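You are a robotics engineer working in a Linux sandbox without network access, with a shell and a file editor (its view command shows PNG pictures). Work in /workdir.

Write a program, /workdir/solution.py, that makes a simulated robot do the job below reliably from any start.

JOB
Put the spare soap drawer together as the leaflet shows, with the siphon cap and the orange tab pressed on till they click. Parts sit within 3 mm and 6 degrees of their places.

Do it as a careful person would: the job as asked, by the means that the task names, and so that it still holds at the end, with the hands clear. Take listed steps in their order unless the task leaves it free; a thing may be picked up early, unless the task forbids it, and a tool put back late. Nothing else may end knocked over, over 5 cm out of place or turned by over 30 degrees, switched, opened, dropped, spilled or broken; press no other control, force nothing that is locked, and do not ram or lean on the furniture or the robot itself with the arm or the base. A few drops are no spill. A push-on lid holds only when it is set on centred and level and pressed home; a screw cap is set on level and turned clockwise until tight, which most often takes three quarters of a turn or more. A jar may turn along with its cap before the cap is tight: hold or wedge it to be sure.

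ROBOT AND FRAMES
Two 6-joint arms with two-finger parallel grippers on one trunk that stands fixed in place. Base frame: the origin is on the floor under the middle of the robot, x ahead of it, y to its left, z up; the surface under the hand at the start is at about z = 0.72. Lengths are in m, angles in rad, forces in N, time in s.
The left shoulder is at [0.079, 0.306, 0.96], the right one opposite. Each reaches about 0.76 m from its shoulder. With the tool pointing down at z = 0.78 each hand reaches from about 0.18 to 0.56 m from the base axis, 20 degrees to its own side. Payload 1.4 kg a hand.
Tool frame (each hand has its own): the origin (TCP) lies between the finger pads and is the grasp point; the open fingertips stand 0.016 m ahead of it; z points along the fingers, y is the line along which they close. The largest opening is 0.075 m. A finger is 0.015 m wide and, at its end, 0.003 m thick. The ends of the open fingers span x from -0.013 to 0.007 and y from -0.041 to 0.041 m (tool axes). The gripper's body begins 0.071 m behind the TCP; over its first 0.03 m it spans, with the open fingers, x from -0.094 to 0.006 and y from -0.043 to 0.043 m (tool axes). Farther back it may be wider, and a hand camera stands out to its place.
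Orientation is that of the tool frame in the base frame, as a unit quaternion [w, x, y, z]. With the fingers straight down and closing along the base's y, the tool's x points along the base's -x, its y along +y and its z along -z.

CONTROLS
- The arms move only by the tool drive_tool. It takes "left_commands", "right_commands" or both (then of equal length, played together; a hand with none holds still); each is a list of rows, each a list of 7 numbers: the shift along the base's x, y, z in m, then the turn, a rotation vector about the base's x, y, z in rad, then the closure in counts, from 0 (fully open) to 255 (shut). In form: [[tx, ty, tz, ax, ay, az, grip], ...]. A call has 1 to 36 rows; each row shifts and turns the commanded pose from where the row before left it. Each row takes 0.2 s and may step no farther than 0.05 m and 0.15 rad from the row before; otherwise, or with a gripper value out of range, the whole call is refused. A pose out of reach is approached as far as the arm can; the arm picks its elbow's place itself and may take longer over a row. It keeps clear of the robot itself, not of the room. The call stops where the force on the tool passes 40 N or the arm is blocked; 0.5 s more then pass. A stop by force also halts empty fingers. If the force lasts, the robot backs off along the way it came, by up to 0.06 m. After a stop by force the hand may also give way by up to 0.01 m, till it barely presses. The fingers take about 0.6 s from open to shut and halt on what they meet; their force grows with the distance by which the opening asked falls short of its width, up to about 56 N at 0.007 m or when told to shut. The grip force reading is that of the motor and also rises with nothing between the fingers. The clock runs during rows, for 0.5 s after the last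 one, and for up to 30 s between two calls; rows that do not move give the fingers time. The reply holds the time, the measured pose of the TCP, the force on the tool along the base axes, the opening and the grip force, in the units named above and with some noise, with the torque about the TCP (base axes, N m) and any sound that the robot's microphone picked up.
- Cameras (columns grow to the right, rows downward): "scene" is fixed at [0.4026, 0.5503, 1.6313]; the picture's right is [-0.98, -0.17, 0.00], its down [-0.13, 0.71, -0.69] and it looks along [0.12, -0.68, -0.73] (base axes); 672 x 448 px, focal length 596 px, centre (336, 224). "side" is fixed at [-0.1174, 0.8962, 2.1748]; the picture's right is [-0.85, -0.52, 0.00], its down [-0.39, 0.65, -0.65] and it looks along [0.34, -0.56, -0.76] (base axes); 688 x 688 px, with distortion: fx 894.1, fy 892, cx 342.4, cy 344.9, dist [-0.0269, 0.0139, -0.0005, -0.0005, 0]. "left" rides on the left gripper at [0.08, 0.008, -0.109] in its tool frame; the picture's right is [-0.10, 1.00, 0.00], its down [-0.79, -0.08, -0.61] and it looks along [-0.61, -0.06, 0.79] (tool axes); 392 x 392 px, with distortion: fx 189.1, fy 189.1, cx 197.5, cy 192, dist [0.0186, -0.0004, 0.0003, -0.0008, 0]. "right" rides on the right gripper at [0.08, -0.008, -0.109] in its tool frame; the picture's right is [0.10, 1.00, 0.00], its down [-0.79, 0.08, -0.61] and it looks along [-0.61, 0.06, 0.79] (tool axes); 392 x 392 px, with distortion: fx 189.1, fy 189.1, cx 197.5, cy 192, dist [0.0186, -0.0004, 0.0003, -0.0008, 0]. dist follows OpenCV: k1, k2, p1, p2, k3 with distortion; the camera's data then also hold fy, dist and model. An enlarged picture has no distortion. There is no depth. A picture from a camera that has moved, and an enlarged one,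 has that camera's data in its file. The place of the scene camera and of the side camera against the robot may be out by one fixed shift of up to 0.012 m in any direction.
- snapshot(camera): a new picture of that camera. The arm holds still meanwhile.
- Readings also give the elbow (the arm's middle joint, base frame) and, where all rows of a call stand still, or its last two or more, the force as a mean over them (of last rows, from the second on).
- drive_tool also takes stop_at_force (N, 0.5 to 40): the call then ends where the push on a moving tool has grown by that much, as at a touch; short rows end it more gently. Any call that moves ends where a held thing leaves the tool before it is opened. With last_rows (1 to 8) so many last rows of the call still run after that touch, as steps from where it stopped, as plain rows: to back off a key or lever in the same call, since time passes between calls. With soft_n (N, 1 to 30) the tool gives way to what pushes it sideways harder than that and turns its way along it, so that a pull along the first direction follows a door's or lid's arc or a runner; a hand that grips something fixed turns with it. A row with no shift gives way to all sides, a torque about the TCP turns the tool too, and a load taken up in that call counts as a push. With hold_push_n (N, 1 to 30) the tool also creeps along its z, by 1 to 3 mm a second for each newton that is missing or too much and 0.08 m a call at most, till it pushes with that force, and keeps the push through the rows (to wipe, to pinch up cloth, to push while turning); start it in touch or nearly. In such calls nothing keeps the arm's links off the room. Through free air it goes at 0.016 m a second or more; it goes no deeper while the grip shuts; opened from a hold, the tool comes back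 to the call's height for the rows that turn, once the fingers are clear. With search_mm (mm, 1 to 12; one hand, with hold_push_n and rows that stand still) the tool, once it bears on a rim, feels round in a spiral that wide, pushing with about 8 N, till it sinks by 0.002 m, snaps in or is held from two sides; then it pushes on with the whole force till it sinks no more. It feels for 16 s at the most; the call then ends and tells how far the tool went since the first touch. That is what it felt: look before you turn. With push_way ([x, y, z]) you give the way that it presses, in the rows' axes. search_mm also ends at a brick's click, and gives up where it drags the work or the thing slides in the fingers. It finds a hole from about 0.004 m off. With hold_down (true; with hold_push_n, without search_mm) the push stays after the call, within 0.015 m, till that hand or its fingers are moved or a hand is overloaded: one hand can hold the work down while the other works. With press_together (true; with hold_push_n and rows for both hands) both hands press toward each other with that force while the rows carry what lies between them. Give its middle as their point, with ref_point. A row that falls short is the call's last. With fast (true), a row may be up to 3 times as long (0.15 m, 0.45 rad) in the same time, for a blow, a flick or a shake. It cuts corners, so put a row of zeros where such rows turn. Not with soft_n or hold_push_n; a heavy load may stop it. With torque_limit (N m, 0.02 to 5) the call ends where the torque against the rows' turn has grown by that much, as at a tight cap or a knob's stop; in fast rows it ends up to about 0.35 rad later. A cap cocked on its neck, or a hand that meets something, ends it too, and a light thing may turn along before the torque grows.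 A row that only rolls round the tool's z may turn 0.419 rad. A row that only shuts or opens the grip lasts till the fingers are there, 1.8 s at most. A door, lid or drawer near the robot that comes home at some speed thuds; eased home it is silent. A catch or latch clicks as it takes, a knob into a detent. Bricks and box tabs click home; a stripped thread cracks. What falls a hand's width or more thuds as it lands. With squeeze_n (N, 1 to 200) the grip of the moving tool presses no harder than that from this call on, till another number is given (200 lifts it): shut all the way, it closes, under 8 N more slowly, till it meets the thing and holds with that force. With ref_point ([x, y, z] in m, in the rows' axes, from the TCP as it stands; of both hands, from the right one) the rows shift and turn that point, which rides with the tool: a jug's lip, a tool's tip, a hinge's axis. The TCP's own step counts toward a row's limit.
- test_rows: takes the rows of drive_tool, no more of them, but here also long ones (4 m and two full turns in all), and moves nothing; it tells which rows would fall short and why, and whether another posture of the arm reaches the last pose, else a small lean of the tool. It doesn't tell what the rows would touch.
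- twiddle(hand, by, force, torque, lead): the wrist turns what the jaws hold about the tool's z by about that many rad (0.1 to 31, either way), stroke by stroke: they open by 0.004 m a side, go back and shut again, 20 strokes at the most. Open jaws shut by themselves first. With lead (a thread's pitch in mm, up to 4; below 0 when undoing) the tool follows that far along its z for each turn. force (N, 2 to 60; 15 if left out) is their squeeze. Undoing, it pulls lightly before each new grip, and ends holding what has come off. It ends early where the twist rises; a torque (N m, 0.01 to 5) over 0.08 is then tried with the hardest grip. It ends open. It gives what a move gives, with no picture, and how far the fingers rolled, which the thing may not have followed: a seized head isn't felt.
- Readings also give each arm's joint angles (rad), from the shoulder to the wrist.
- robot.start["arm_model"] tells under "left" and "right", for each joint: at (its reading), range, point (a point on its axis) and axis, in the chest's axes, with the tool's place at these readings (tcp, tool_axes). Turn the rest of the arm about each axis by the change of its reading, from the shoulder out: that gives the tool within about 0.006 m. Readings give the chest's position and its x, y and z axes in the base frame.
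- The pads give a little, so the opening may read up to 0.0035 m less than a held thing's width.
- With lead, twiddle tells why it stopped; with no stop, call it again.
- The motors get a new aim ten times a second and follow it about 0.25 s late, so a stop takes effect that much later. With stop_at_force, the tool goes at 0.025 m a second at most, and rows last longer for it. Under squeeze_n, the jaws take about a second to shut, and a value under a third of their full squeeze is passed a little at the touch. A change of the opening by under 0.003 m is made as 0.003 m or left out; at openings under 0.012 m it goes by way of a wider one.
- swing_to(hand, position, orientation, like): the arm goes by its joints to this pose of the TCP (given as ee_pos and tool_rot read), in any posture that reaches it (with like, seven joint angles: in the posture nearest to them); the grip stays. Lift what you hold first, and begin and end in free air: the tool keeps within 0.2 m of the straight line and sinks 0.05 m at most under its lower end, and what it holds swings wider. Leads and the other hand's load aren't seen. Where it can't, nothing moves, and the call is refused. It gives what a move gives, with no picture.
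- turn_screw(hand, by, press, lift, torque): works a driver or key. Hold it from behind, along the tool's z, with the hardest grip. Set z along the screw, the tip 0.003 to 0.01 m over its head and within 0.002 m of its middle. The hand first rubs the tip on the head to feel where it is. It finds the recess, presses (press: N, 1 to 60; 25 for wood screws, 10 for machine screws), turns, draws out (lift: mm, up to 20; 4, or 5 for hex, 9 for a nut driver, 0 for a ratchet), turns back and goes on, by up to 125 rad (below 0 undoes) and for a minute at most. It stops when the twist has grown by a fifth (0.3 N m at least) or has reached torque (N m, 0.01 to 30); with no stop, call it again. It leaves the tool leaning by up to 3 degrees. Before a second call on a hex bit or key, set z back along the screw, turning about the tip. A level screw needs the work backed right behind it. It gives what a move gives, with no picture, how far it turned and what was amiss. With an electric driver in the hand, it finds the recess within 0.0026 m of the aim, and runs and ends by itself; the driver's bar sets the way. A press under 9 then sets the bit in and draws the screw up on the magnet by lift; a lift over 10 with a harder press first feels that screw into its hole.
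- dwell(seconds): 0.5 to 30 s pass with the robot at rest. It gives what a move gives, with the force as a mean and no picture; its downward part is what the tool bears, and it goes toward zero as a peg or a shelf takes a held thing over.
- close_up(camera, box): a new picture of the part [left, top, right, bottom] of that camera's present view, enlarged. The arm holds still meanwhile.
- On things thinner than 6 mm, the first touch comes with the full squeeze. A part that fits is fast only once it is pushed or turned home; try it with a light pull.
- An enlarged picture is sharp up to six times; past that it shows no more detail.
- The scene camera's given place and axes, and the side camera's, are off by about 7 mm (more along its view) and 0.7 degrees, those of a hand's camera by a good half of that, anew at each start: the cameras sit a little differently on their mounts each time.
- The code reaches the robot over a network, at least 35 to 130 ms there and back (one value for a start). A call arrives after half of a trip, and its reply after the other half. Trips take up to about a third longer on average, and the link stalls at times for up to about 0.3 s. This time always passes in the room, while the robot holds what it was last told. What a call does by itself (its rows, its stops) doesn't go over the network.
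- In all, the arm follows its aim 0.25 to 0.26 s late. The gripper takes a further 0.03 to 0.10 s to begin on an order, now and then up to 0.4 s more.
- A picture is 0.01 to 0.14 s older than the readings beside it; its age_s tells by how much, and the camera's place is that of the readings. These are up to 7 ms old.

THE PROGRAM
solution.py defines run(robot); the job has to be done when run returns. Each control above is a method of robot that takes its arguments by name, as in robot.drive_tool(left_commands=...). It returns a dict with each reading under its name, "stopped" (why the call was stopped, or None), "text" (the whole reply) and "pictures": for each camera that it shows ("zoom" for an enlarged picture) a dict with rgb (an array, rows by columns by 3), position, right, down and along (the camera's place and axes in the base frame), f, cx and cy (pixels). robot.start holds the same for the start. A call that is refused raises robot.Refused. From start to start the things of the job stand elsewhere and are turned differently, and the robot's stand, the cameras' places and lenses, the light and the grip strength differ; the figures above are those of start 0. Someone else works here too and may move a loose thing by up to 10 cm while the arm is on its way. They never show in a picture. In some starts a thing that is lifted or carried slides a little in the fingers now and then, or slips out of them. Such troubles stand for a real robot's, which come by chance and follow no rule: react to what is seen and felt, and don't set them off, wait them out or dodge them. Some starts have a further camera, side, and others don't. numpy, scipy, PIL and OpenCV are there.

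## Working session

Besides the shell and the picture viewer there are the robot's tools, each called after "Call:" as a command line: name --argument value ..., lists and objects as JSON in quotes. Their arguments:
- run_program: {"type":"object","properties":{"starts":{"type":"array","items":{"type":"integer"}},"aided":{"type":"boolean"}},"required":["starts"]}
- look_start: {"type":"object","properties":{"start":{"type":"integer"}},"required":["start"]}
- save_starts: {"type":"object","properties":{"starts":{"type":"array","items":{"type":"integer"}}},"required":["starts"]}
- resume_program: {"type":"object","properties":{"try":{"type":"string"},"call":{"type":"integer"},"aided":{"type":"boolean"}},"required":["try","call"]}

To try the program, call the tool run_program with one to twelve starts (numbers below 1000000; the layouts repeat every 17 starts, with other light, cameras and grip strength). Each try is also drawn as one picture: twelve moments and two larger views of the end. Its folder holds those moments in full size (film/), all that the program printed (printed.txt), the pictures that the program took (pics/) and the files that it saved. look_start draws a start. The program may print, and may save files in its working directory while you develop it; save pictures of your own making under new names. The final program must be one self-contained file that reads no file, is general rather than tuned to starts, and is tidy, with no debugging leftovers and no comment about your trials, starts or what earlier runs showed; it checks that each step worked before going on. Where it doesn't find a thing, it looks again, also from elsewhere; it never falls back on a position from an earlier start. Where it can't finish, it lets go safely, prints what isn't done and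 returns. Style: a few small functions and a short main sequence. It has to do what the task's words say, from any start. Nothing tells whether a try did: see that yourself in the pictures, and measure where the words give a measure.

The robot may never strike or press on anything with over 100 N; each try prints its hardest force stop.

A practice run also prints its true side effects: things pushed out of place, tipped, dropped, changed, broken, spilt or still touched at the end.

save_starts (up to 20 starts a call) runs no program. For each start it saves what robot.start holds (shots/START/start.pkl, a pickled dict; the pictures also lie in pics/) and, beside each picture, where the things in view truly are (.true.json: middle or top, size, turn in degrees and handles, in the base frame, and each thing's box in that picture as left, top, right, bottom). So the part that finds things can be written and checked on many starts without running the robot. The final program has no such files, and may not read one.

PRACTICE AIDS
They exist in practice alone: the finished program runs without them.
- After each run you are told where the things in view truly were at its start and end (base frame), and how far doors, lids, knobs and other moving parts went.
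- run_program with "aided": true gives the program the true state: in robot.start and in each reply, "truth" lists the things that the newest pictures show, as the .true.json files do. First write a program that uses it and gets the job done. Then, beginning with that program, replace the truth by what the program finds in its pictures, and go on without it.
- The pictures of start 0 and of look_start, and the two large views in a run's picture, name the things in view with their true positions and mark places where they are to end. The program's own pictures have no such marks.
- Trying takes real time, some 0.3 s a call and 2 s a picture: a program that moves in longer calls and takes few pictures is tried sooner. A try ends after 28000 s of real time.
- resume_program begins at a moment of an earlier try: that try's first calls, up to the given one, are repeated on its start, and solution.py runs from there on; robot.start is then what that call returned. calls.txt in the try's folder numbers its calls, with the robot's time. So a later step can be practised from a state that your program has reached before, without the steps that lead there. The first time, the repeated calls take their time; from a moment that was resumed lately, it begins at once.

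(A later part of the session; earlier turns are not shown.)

```bash
cd /workdir && wc -l src/*.py dev/*.py && cat src/1_geometry.py src/2_shapes.py
```

```text
    69 src/1_geometry.py
   157 src/2_shapes.py
   215 src/3_vision.py
    83 src/4_parts.py
   270 src/5_arm.py
   208 src/6_world.py
   124 src/7_find.py
   130 src/8_plan.py
   265 src/9_work.py
    24 dev/arm1.py
    12 dev/arm2.py
    28 dev/arm3.py
    23 dev/arm4.py
    15 dev/arm5.py
    50 dev/base.py
   147 dev/cad.py
    11 dev/calib0.py
    97 dev/debug.py
    20 dev/exp1.py
     7 dev/exp10.py
     8 dev/exp11.py
    19 dev/exp2.py
    25 dev/exp3.py
    29 dev/exp4.py
    31 dev/exp5.py
    32 dev/exp6.py
    24 dev/exp7.py
    21 dev/exp8.py
    27 dev/exp9.py
    18 dev/fit_body.py
    35 dev/fit_finger.py
    16 dev/fit_parts.py
    32 dev/lib.py
    23 dev/plantest.py
     1 dev/quiet.py
    21 dev/shapes0.py
    13 dev/show.py
    17 dev/ut.py
    28 dev/zl.py
  2375 total
"""Puts the spare soap drawer together: gate, sieve, cup, siphon cap, grid, tab, front panel.

Lengths are in mm and poses are 4x4 matrices. The world frame is that of the drawer body
as first seen: origin under its middle, x to its right, y towards its back, z up.
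"""
from collections import namedtuple
from dataclasses import dataclass
from functools import lru_cache

import cv2
import numpy as np
from numpy.lib.stride_tricks import sliding_window_view
from numpy.linalg import inv, norm
from scipy.optimize import least_squares
from scipy.spatial.transform import Rotation

X, Y, Z = AXES = np.eye(3)
DEG = np.pi / 180
BOARD_TOP = 729.0


class Trouble(Exception):
    """A step did not work out."""


# ---------------------------------------------------------------- poses

def shift(x=0.0, y=0.0, z=0.0):
    place = np.stack(np.broadcast_arrays(x, y, z), -1)
    pose = np.tile(np.eye(4), place.shape[:-1] + (1, 1))
    pose[..., :3, 3] = place
    return pose


def turn(axis, angle):
    pose = np.tile(np.eye(4), np.shape(angle) + (1, 1))
    vectors = np.reshape(angle, (-1, 1)) * axis
    pose[..., :3, :3] = Rotation.from_rotvec(vectors).as_matrix().reshape(np.shape(angle) + (3, 3))
    return pose


def moved(pose, points):
    """Points given in a frame, seen from outside it; a stack of poses gives a stack of results."""
    result = np.atleast_2d(points) @ np.swapaxes(pose[..., :3, :3], -1, -2) + pose[..., None, :3, 3]
    return result if np.ndim(points) > 1 else result[..., 0, :]


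def nudged(pose, twist):
    """The pose shifted by twist[:3] and turned about its own origin by twist[3:]."""
    result = shift(*(pose[:3, 3] + twist[:3]))
    result[:3, :3] = Rotation.from_rotvec(twist[3:]).as_matrix() @ pose[:3, :3]
    return result


def gap(start, end):
    """The twist that nudges start onto end."""
    rotation = Rotation.from_matrix(end[..., :3, :3] @ np.swapaxes(start[..., :3, :3], -1, -2))
    return np.concatenate([end[..., :3, 3] - start[..., :3, 3], rotation.as_rotvec()], -1)


def frame(place, right, down, along):
    u, _, v = np.linalg.svd(np.transpose([right, down, along]))
    pose = shift(*place)
    pose[:3, :3] = u @ v
    return pose


def unit(vectors):
    return vectors / (norm(vectors, axis=-1, keepdims=True) + 1e-12)
# ---------------------------------------------------------------- shapes

Solid = namedtuple("Solid", "edges planes corners")
SAMPLE_STEP = 2.0


def edge(start, end, face_a, face_b, radius=0.0):
    """Samples of an edge, each: point, direction, normals of its two faces, rounding radius."""
    count = max(1, int(norm(end - start) / SAMPLE_STEP + 0.37))
    points = start + np.outer((np.arange(count) + 0.5) / count, end - start)
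    return np.c_[points, np.tile(np.r_[unit(end - start), face_a, face_b, radius], (count, 1))]


def frustum(low, high, radius=0.0, ends=(True, True)):
    """The solid between two level rectangles, each given as (z, x0, x1, y0, y1)."""
    inset = radius * np.array([[1, 1, -1, 1, -1], [-1, 1, -1, 1, -1]])
    lo, hi = (np.array([[r[i], r[j], r[0]] for i, j in ((2, 4), (1, 4), (1, 3), (2, 3))])
              for r in np.array([low, high], float) + inset)
    sides = unit(np.cross(np.roll(lo, -1, 0) - lo, hi - lo))
    edges = [edge(lo[i], hi[i], sides[i], sides[i - 1], radius) for i in range(4)]
    for ring, face, wanted in zip((lo, hi), (-Z, Z), ends):
        edges += [edge(ring[i], ring[(i + 1) % 4], sides[i], face, radius) for i in range(4) if wanted]
    normals, corners = np.vstack([sides, sides, Z, -Z]), np.vstack([lo, hi])
    planes = np.c_[normals, (corners @ normals.T).max(0) + 0.7 * radius]
    return Solid(np.vstack(edges), planes, corners + radius * np.sign(corners - corners.mean(0)))


def box(x0, x1, y0, y1, z0, z1, radius=0.0):
    return frustum((z0, x0, x1, y0, y1), (z1, x0, x1, y0, y1), radius)


def block(width, depth, z0, z1, radius=0.0, x=0.0, y=0.0):
    return box(x - width / 2, x + width / 2, y - depth / 2, y + depth / 2, z0, z1, radius)


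def wedge(width, depth, z0, z1, flare, x=0.0, y=0.0, ends=(True, True)):
    """A block whose lower end is smaller by flare = (in x, in y) on each side."""
    top = np.array([z1, x - width / 2, x + width / 2, y - depth / 2, y + depth / 2])
    return frustum(top + [z0 - z1, flare[0], -flare[0], flare[1], -flare[1]], top, ends=ends)


def tub(width, depth, z0, z1, wall):
    x, y = (width - wall) / 2, (depth - wall) / 2
    return ([block(wall, depth, z0, z1, x=side * x) for side in (-1, 1)]
            + [block(width - 2 * wall, wall, z0, z1, y=side * y) for side in (-1, 1)])


def rod(radius, z0, z1, x=0.0, y=0.0, rounding=0.0, bore=0.0):
    """An upright cylinder, with a rounded top and a bore from below if asked."""
    angles = np.arange(24) * np.pi / 12
    out, one = np.c_[np.cos(angles), np.sin(angles), 0 * angles], np.ones((24, 1))
    foot, head = np.array([x, y, z0], float), np.array([x, y, z1 - rounding], float)
    edges = [edge(foot, head, a, b, radius) for a in (X, -X) for b in (Y, -Y)]
    rings = [(foot, radius, -Z, 1, 0), (head, radius - rounding, Z, 1, rounding)]
    for centre, size, face, side, soft in rings + [(foot, bore, -Z, -1, 0)] * (bore > 0):
        edges.append(np.c_[centre + size * out, np.cross(Z, out), one * face, side * out, one * soft])
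    normals = np.vstack([out[::3], Z, -Z])
    limits = np.r_[out[::3] @ foot + 0.9 * radius, z1 - 0.3 * rounding, -z0]
    corners = np.vstack([foot + radius * out[::3], head + rounding * Z + radius * out[::3]])
    return Solid(np.vstack(edges), np.c_[normals, limits], corners)


class Shape:
    """A union of convex solids that knows which of its edges show from where."""

    def __init__(self, solids):
        self.solids = solids
        self.planes = np.array([solid.planes for solid in solids])
        self.corners = np.vstack([solid.corners for solid in solids])
        self.middle = (self.corners.min(0) + self.corners.max(0)) / 2
        self.size = norm(np.ptp(self.corners, axis=0))
        edges = np.vstack([solid.edges[~self.buried(solid.edges, k)] for k, solid in enumerate(solids)])
        self.points, self.ways, self.face_a, self.face_b, self.radii = np.split(edges, [3, 6, 9, 12], 1)

    def buried(self, edges, owner):
        """Which edge samples vanish in a joint with another solid."""
        others = np.delete(self.planes, owner, 0)
        a, b = edges[:, 6:9], edges[:, 9:12]
        surface = edges[:, :3] + 0.75 * edges[:, 12:] * (a + b)
        probes = np.array([surface + 0.05 * way for way in (a - b, b - a, a + b)])
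        return (np.einsum("pnk,sfk->pnsf", probes, others[..., :3]) < others[..., 3]).all(3).any((0, 2))

    def hides(self, points, eye):
        at_points = np.tensordot(points, self.planes[..., :3], (1, 2)) - self.planes[..., 3]
        fall = at_points - (self.planes[..., :3] @ eye - self.planes[..., 3]) + 1e-9
        crossing = at_points / fall
        enter, leave = np.where(fall > 0, crossing, 0).max(2), np.where(fall < 0, crossing, 1).min(2)
        return (enter.clip(0) < leave.clip(None, 1)).any(1)

    def outline(self, eye, stride=1):
        """Visible edge points, their directions, and points on the surface just inside them."""
        points, ways, a, b, radii = (v[::stride] for v in (self.points, self.ways, self.face_a,
                                                           self.face_b, self.radii))
        sight, sine = unit(eye - points), radii / norm(eye - points, axis=1, keepdims=True)
        out = unit(np.cross(ways, sight))
        out *= np.where((out * (a + b)).sum(1, keepdims=True) < 0, -1, 1)
        facing_a, facing_b = (a * sight).sum(1), (b * sight).sum(1)
        points = points + radii * (out * np.sqrt(1 - sine.clip(0, 1) ** 2) + sine * sight)
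        shown = np.where(radii[:, 0] > 0, facing_a * facing_b < 0, np.maximum(facing_a, facing_b) > 0.03)
        shown[shown] = ~self.hides((points + 0.2 * (a + b))[shown], eye)
        return points[shown], ways[shown], (points - 2.5 * out)[shown]


def body_solids():
    walls = [(-80, -77, -75, 95), (77, 80, -75, 95), (-77, 77, 92, 95), (-22, -18.5, -75, 92),
             (31.5, 35, -75, 92), (-18.5, 31.5, 16, 92), (35, 77, 38, 41), (-80, 80, -95, -89.3),
             (-80, 80, -80.7, -75), (-80, -56.3, -89.3, -80.7), (-43.7, 43.7, -89.3, -80.7),
             (56.3, 80, -89.3, -80.7)]
    ribs = [block(4, 3, 3, 48, x=x, y=y) for x in (-75, -24) for y in (16.15, 23.85)]
    stub = wedge(8, 14, 50, 58, (-1.25, -1.25), 6.5, 62)
    return [box(*wall, 0.7, 50) for wall in walls] + ribs + [stub, box(-77, 77, -75, 92, 0.7, 3)]


def gate_solids():
    return [wedge(53.8, 4, 0, 3, (2, 1.2), ends=(True, False)), block(53.8, 4, 3, 48), block(26, 12, 47, 61, 2)]


def sieve_solids():
    return tub(40.8, 49.8, 2.4, 44, 2.3) + [wedge(40.8, 49.8, 0, 2.4, (2.4, 2.4)),
                                            block(36.2, 6, 2.4, 50), block(24, 12, 50, 63, 2)]


def cup_solids():
    return tub(48.8, 89.8, 1.8, 56, 2.8) + [wedge(48.8, 89.8, 0, 1.8, (1.8, 1.8)),
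                                            rod(4, 6, 36, y=16, rounding=1.5), rod(7.6, 1.8, 6, y=16)]


def cap_solids():
    return [rod(8, 0, 41, rounding=2, bore=4.3)]


def grid_solids():
    bars = [block(width, 90, 5.4, 9, x=x) for width, x in ((7, -21), (15, 0), (7, 21))]
    spans = ((-45, -34.5), (-29.5, -24.5), (-19.5, 19.5), (24.5, 29.5), (34.5, 45))
    webs = [box(x - 5, x + 5, y0, y1, 5.4, 9) for x in (-12.5, 12.5) for y0, y1 in spans]
    return bars + webs + [block(12, 32, 7, 22, 2), wedge(42, 83, 0, 5.4, (1, 1))]


def tab_solids():
    return [block(28, 38, 0, 9), block(28, 38, 7, 14, 1.5)]


def panel_solids():
    pegs = [block(12, 8, 31, 49, x=x, y=10) for x in (-50, 50)]
    return [box(-90, 90, -14, 0, 0, 68, 3), box(-70, 70, 0, 20, 49, 53)] + pegs


FINGER = np.array([(-55, -95, 6.6, 3.4, 25.1), (-40, -54.8, 6.1, 2.7, 19.5),
                   (-11.7, -28.7, 6.3, 0.7, 7.3), (15.2, -6, 5.6, 0, 3)])


@lru_cache(64)
def fingers(opening):
    """Both fingers in the tool frame. FINGER lists cross sections: z, x0, x1, inner y, outer y."""
    one = FINGER + [0, 0, 0, opening / 2, opening / 2]
    other = one[:, [0, 1, 2, 4, 3]] * [1, 1, 1, -1, -1]
    return Shape([frustum(f[k], f[k + 1], ends=(False, k == 2)) for f in (one, other) for k in range(3)])
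```

```bash
cd /workdir && cat src/3_vision.py src/4_parts.py
```

```text
# ---------------------------------------------------------------- pictures

class View:
    """A picture, its camera's pose in the world, and the (shape, pose) pairs that may hide things."""

    def __init__(self, picture, pose, screens=(), scale=1.0):
        self.picture, self.pose, self.screens = picture, pose, list(screens)
        rgb = cv2.resize(picture["rgb"].astype(np.float32), None, fx=scale, fy=scale,
                         interpolation=cv2.INTER_AREA)
        self.image = cv2.GaussianBlur(rgb + 12, (0, 0), 0.7)
        self.size = np.array(self.image.shape[1::-1])
        self.focal = scale * np.array([picture["f"], picture.get("fy", picture["f"])])
        self.centre = scale * np.array([picture["cx"], picture["cy"]])
        self.lens = picture.get("dist", np.zeros(5))
        self.maps = {}

    def scaled(self, scale):
        return View(self.picture, self.pose, self.screens, min(1.0, scale))

    def project(self, points):
        local = moved(inv(self.pose), np.atleast_2d(points))
        x, y = (local[:, :2] / local[:, 2:].clip(1)).clip(-2, 2).T
        k1, k2, p1, p2, k3 = self.lens
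        r2 = x * x + y * y
        radial = 1 + r2 * (k1 + r2 * (k2 + r2 * k3))
        return self.centre + self.focal * np.c_[x * radial + 2 * p1 * x * y + p2 * (r2 + 2 * x * x),
                                                y * radial + 2 * p2 * x * y + p1 * (r2 + 2 * y * y)]

    def shows(self, points, margin=4):
        pixels = self.project(points)
        return ((pixels > margin) & (pixels < self.size - margin)).all(1)

    def zoom_at(self, point):
        """Pixels per mm at a point."""
        return self.focal[0] / max(20.0, moved(inv(self.pose), point)[2])

    def clear(self, points, shape):
        """Which points are in the picture and not hidden by any other shape."""
        free = self.shows(points)
        for screen, pose in self.screens:
            if screen is not shape:
                back = inv(pose)
                free[free] = ~screen.hides(moved(back, points[free]), moved(back, self.pose[:3, 3]))
        return free

    def edges_near(self, pixels, normals, sigma):
        """Offset along each normal to the likeliest edge, and that edge's contrast."""
        steps = np.arange(-int(2.5 * sigma) - 2, int(2.5 * sigma) + 2.01, 0.5)
        line = pixels[:, None] + steps[:, None] * normals[:, None] - 0.5
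        along = normals[:, None, ::-1] * [-1, 1]
        profile = np.mean([cv2.remap(self.image, (line + k * along).astype(np.float32), None,
                                     cv2.INTER_LINEAR, borderMode=cv2.BORDER_REPLICATE)
                           for k in range(-2, 3)], 0)
        rise = profile[:, 2:] - profile[:, :-2]
        slope = np.sqrt(rise.mean(2) ** 2 + 9 * rise.var(2))
        before, here, after = slope[:, :-2], slope[:, 1:-1], slope[:, 2:]
        contrast = here / profile[:, 2:-2].mean(2) * ((here > before) & (here >= after))
        best = (np.sqrt(contrast) * np.exp(-0.5 * (steps[2:-2] / sigma) ** 2)).argmax(1)
        pick = np.arange(len(pixels)), best
        fine = (before - after)[pick] / ((before - 2 * here + after)[pick] - 1e-9)
        return steps[2:-2][best] + 0.25 * fine.clip(-1, 1), contrast[pick]

    def edge_maps(self):
        """Edge strength for eight directions."""
        if "edges" not in self.maps:
            log = cv2.GaussianBlur(np.log(self.image), (0, 0), 0.6)
            dx, dy = cv2.Sobel(log, -1, 1, 0) / 8, cv2.Sobel(log, -1, 0, 1) / 8
            slopes = np.array([norm(dx * np.cos(a) + dy * np.sin(a), axis=2)
                               for a in np.arange(8) * np.pi / 8], np.float32)
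            pure = (slopes - 1.5 * np.roll(slopes, 4, 0)).clip(0)
            self.maps["edges"] = np.array([cv2.GaussianBlur(m / (m + 0.04), (0, 0), 1.0) for m in pure])
        return self.maps["edges"]


def reported_pose(picture):
    return frame(1000 * np.array(picture["position"]), picture["right"], picture["down"], picture["along"])


def seen_edges(view, shape, pose):
    """The shape's edge points that the view should show, and their normals in the picture."""
    points, ways, _ = shape.outline(moved(inv(pose), view.pose[:3, 3]))
    spots = moved(pose, points)
    run = view.project(moved(pose, points + ways)) - view.project(spots)
    keep = view.clear(spots, shape) & (norm(run, axis=1) > 0.25 * view.zoom_at(moved(pose, shape.middle)))
    return points[keep], unit(run[keep, ::-1] * [1, -1])


Fit = namedtuple("Fit", "pose score count")


def fit(shape, pose, views, reach=3.0, spread=(20, 20, 20, 0.1, 0.1, 0.3)):
    """Pulls the shape's edges onto those in the pictures, from up to about twice `reach` mm off."""
    start, stiffness = pose, np.diag(1 / np.array(spread, float) ** 2)
    score = count = 0
    for sigma in np.r_[np.geomspace(reach, 0.3, 3 + int(2 * np.log2(reach / 0.3))), 0.3]:
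        matches = [match(view, shape, pose, sigma) for view in views]
        matches = [m for m in matches if m]
        if not matches:
            return Fit(pose, 0.0, 0)
        for _ in range(3):
            miss, slopes, trust = map(np.concatenate, zip(*(m(pose) for m in matches)))
            weight = 0.3 * trust / (1 + 4 * miss ** 2)
            pose = nudged(pose, -np.linalg.solve(slopes.T @ (weight[:, None] * slopes) + stiffness,
                                                 slopes.T @ (weight * miss) + stiffness @ gap(start, pose)))
        score, count = np.mean(trust * (abs(miss) < 1)), len(miss)
    return Fit(pose, score, count)


def match(view, shape, pose, sigma):
    """Pairs edge points with picture edges; gives a function of the pose: misses, slopes, trust."""
    points, normals = seen_edges(view, shape, pose)
    if len(points) < 8:
        return None
    sigma = max(1.0, sigma * view.zoom_at(moved(pose, shape.middle)))
    pixels = view.project(moved(pose, points))
    offsets, contrast = view.edges_near(pixels, normals, sigma)

    def misses(trial):
        spots = moved(trial, points)
        at = [((view.project(spots + step) - pixels) * normals).sum(1) for step in (0, *AXES * 0.01)]
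        push = (np.transpose(at[1:]) - at[0][:, None]) / 0.01
        slopes = np.c_[push, np.cross(spots - trial[:3, 3], push)]
        return (at[0] - offsets) / sigma, slopes / sigma, contrast / (contrast + 0.02)
    return misses


def slide(view, shape, pose, radius, colour=None, level=True):
    """Slides the outline over the picture, at its height or else round the camera; gives score and pose."""
    points, ways, inner = shape.outline(moved(inv(pose), view.pose[:3, 3]), len(shape.points) // 300 + 1)
    middle = moved(pose, shape.middle)
    reach = int(radius * view.zoom_at(middle)) + 1
    pixels = view.project(moved(pose, points))
    run = view.project(moved(pose, points + ways)) - pixels
    bins = np.round(np.arctan2(run[:, 0], -run[:, 1]) * 8 / np.pi).astype(int) % 8
    scores = windows(view, "edges", bins, pixels, reach)
    if colour:
        scores = scores * windows(view, colour, 0, view.project(moved(pose, inner[::3])), reach)
    row, column = np.unravel_index(scores.argmax(), scores.shape)
    target = view.project(middle)[0] + [column - reach, row - reach]
    place = middle
    for _ in range(3):
        here, east, north = view.project([place, place + X, place + Y])
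        place = place + np.r_[np.linalg.lstsq(np.c_[east - here, north - here], target - here)[0], 0]
    if level:
        return scores.max(), shift(*(place - middle)) @ pose
    eye = view.pose[:3, 3]
    swing = np.cross(unit(middle - eye), unit(place - eye))
    return scores.max(), nudged(shift(*eye), np.r_[0, 0, 0, swing]) @ shift(*-eye) @ pose


def windows(view, kind, layers, pixels, reach):
    """The mean of a map's square neighbourhoods round the given pixels."""
    if (kind, reach) not in view.maps:
        maps = view.edge_maps() if kind == "edges" else colour_map(view, kind)[None]
        rim = (2 * reach + 1,) * 2
        view.maps[kind, reach] = sliding_window_view(np.pad(maps, ((0, 0), rim, rim)), rim, (1, 2))
    x, y = (pixels + reach + 1).clip(0, view.size + 2 * reach + 1).astype(int).T
    return view.maps[kind, reach][layers, y, x].mean(0)


def evidence(found):
    return found.count * (found.score - 0.45)


def spun(shape, pose, angle):
    """The pose turned about the upright through the shape's middle."""
    centre = shift(*moved(pose, shape.middle))
    return centre @ turn(Z, angle) @ inv(centre) @ pose


def refine(shape, pose, views, spread):
    """Fits from the pose and from a wall's thickness beside it, since parallel edges look alike."""
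    best = fit(shape, pose, views, 2.0, spread)
    for _ in range(3):
        starts = [shift(*step) @ best.pose for step in 2.5 * np.vstack([AXES, -AXES])]
        rival = max((fit(shape, start, views, 1.2, spread) for start in starts), key=evidence)
        if rival.score < best.score + 0.02:
            break
        best = rival
    return best


def search(shape, guesses, views, radius, spread, level=True, tries=4):
    """Slides each guess over the first view, fits the most promising to all views and gives the best."""
    first = views[0]
    coarse = first.scaled(0.9 / first.zoom_at(moved(guesses[0], shape.middle)))
    trials = sorted((slide(coarse, shape, guess, radius, level=level) for guess in guesses),
                    key=lambda trial: -trial[0])
    reach = np.clip(shape.size / 50, 2.0, 4.5)
    best = max((fit(shape, pose, views, reach, spread) for _, pose in trials[:tries]), key=evidence)
    return refine(shape, best.pose, views, spread)


def along_sight(view, shape, pose, depths, rolls=(0,)):
    """The pose at other depths along the line of sight and rolled about it."""
    middle = moved(pose, shape.middle)
    sight = unit(middle - view.pose[:3, 3])
    return [shift(*(middle + depth * sight)) @ turn(sight, roll * DEG) @ shift(*-middle) @ pose
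            for depth in depths for roll in rolls]


TINTS = {"blue": (-0.33, 0.43, 0.36), "teal": (-0.52, -0.04, 0.36),
         "orange": (0.55, -0.64, 0.36), "plain": (0.01, -0.02, 0.22)}


def colour_map(view, colour):
    """How well each pixel fits a colour (log red/green, log blue/green, tolerance); known things count less."""
    red, green, blue = np.log(view.image).transpose(2, 0, 1)
    u, v, tolerance = TINTS[colour]
    distance = np.hypot((red - green).clip(-0.6, 0.6) - u, (blue - green).clip(-0.7, 0.55) - v)
    unknown = np.ones_like(distance)
    for shape, pose in view.screens:
        for solid in shape.solids * (shape is not FIXTURES):
            cv2.fillConvexPoly(unknown, cv2.convexHull(view.project(moved(pose, solid.corners)).astype(np.int32)), 0.4)
    return unknown * np.exp(-(distance / tolerance) ** 4)
# ---------------------------------------------------------------- the parts

TOOL_DOWN = frame((0, 0, 0), -Y, -X, -Z)
PAD_SPOT = 9.0
PAD = np.array([(x, 0, z) for x in (-4.5, -1.5, 1.5, 4.5) for z in np.arange(-7.5, 14, 3)])
Grasps = namedtuple("Grasps", "poses widths costs")


def grasps_on(axis, *bounds):
    """Tool poses that close along an axis on the box x0, x1, y0, y1, z0, z1; small pad areas cost more."""
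    low, high = np.reshape(bounds, (3, 2)).T
    spots = [[(a + b) / 2] if closing else np.linspace(a, b, min(7, int((b - a) / 2) + 1))
             for a, b, closing in zip(low, high, axis)]
    x, y, z, tilt, flip = (g.ravel() for g in np.meshgrid(*spots, np.arange(0, 360, 3) * DEG, (0, np.pi)))
    level = frame((0, 0, 0), np.roll(axis, 2), axis, np.roll(axis, 1))
    poses = shift(x, y, z) @ level @ turn(Y, tilt) @ turn(Z, flip) @ shift(z=-PAD_SPOT)
    pad = moved(poses, PAD)
    area = ((pad > low) & (pad < high)).all(2).sum(1)
    return Grasps(poses[area >= 4], np.full((area >= 4).sum(), (high - low) @ axis), 12 / area[area >= 4])


def some(grasps, chosen):
    return Grasps(*(field[chosen] for field in grasps))


def lying(shape, axis, degrees):
    """The shape tipped about a level axis, lying at the origin."""
    tipped = turn(axis, degrees * DEG)
    return shift(*-moved(tipped, shape.middle)[:2], -moved(tipped, shape.corners)[:, 2].min()) @ tipped


@dataclass(eq=False)
class Part:
    name: str
    shape: Shape
    colour: str
    place: np.ndarray               # its pose on the base, which is the drawer body unless given
    rise: float                     # it starts to enter this far above its place
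    fall: float                     # and may slide this much of the way by itself
    grips: list                     # arguments for grasps_on
    rests: list                     # arguments for lying, the usual way first
    rescue_grips: tuple = ()        # further grips for when it has tipped over
    turns: int = 2                  # how many headings are alike
    weight: float = 0.5
    apron: float = 0.0              # how far it hangs down beside the body before it enters
    base: "Part" = None
    clicks: bool = False

    def __post_init__(self):
        self.symmetries = turn(Z, np.arange(self.turns) * 2 * np.pi / self.turns)
        self.rests = np.array([lying(self.shape, *rest) for rest in self.rests])
        self.levers = np.r_[1, 1, 1, 20, 20, 0.4 * np.ptp(self.shape.corners[:, :2], axis=0).max()]

    def tipped(self, pose):
        return pose[2, :3] @ self.rests[0][2, :3] < 0.9


BODY = Shape(body_solids())
FIXTURES = Shape([block(24, 70, 0, 19, x=-220, y=-170), block(120, 8, 0, 9, x=-290, y=-68),
                  block(120, 8, 0, 9, x=-290, y=-92), rod(3, 0, 12, 180, -170)])
GATE = Part("gate", Shape(gate_solids()), "blue", shift(-49.5, 20, 3), rise=47, fall=27,
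            grips=[(X, -13, 13, -5, 5, 48, 60), (Y, -12, 12, -6, 6, 48, 60)], rests=[(X, 0), (X, 84)])
SIEVE = Part("sieve", Shape(sieve_solids()), "plain", shift(56, 66.5, 3), rise=47, fall=39,
             grips=[(X, -12, 12, -5, 5, 51, 62), (Y, -11, 11, -6, 6, 51, 62)],
             rests=[(X, 0), (X, 90), (Y, 90), (X, 135)],
             rescue_grips=[(X, -20.4, 20.4, -22, 22, 5, 42), (Y, -18, 18, -24.9, 24.9, 5, 42)])
CUP = Part("cup", Shape(cup_solids()), "teal", shift(6.5, -29.5, 3), rise=47, fall=27, turns=1,
           grips=[(X, -24.4, 24.4, -42, 42, 42, 56)],
           rests=[(X, 0), (Y, 90), (Y, -90), (X, 90), (X, -90), (X, 180)],
           rescue_grips=[(X, -24.4, 24.4, -42, 42, 4, 54), (Z, -24, 24, -45, 45, 0, 56)])
CAP = Part("cap", Shape(cap_solids()), "blue", shift(0, 16, 6), rise=30, fall=18, turns=24,
           grips=[(X, -8, 8, -3, 3, 3, 38), (Z, -5, 5, -4, 5, 0, 41)], rests=[(X, 90), (X, 0), (X, 180)],
           base=CUP, clicks=True)
GRID = Part("grid", Shape(grid_solids()), "blue", shift(0, 0, 50.6), rise=5.4, fall=0,
            grips=[(X, -6, 6, -15, 15, 9, 21), (Y, -5, 5, -16, 16, 9, 21)], rests=[(X, 0), (Y, 180), (Y, 146)],
            base=CUP)
TAB = Part("tab", Shape(tab_solids()), "orange", shift(6.5, 62, 50), rise=8, fall=3,
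           grips=[(X, -14, 14, -18, 18, 1, 13), (Y, -13, 13, -19, 19, 1, 13)],
           rests=[(X, 0), (X, 180), (X, 90), (Y, 90)], clicks=True)
PANEL = Part("panel", Shape(panel_solids()), "plain", shift(0, -95, 1), rise=19, fall=6, turns=1,
             grips=[(Y, -60, 60, -14, 0, 53, 66)], rests=[(X, 0), (X, 90), (X, -67)],
             rescue_grips=[(Z, -45, 45, 2, 20, 49, 53)], weight=1.5, apron=31)
PARTS = [GATE, SIEVE, CUP, CAP, GRID, TAB, PANEL]
```

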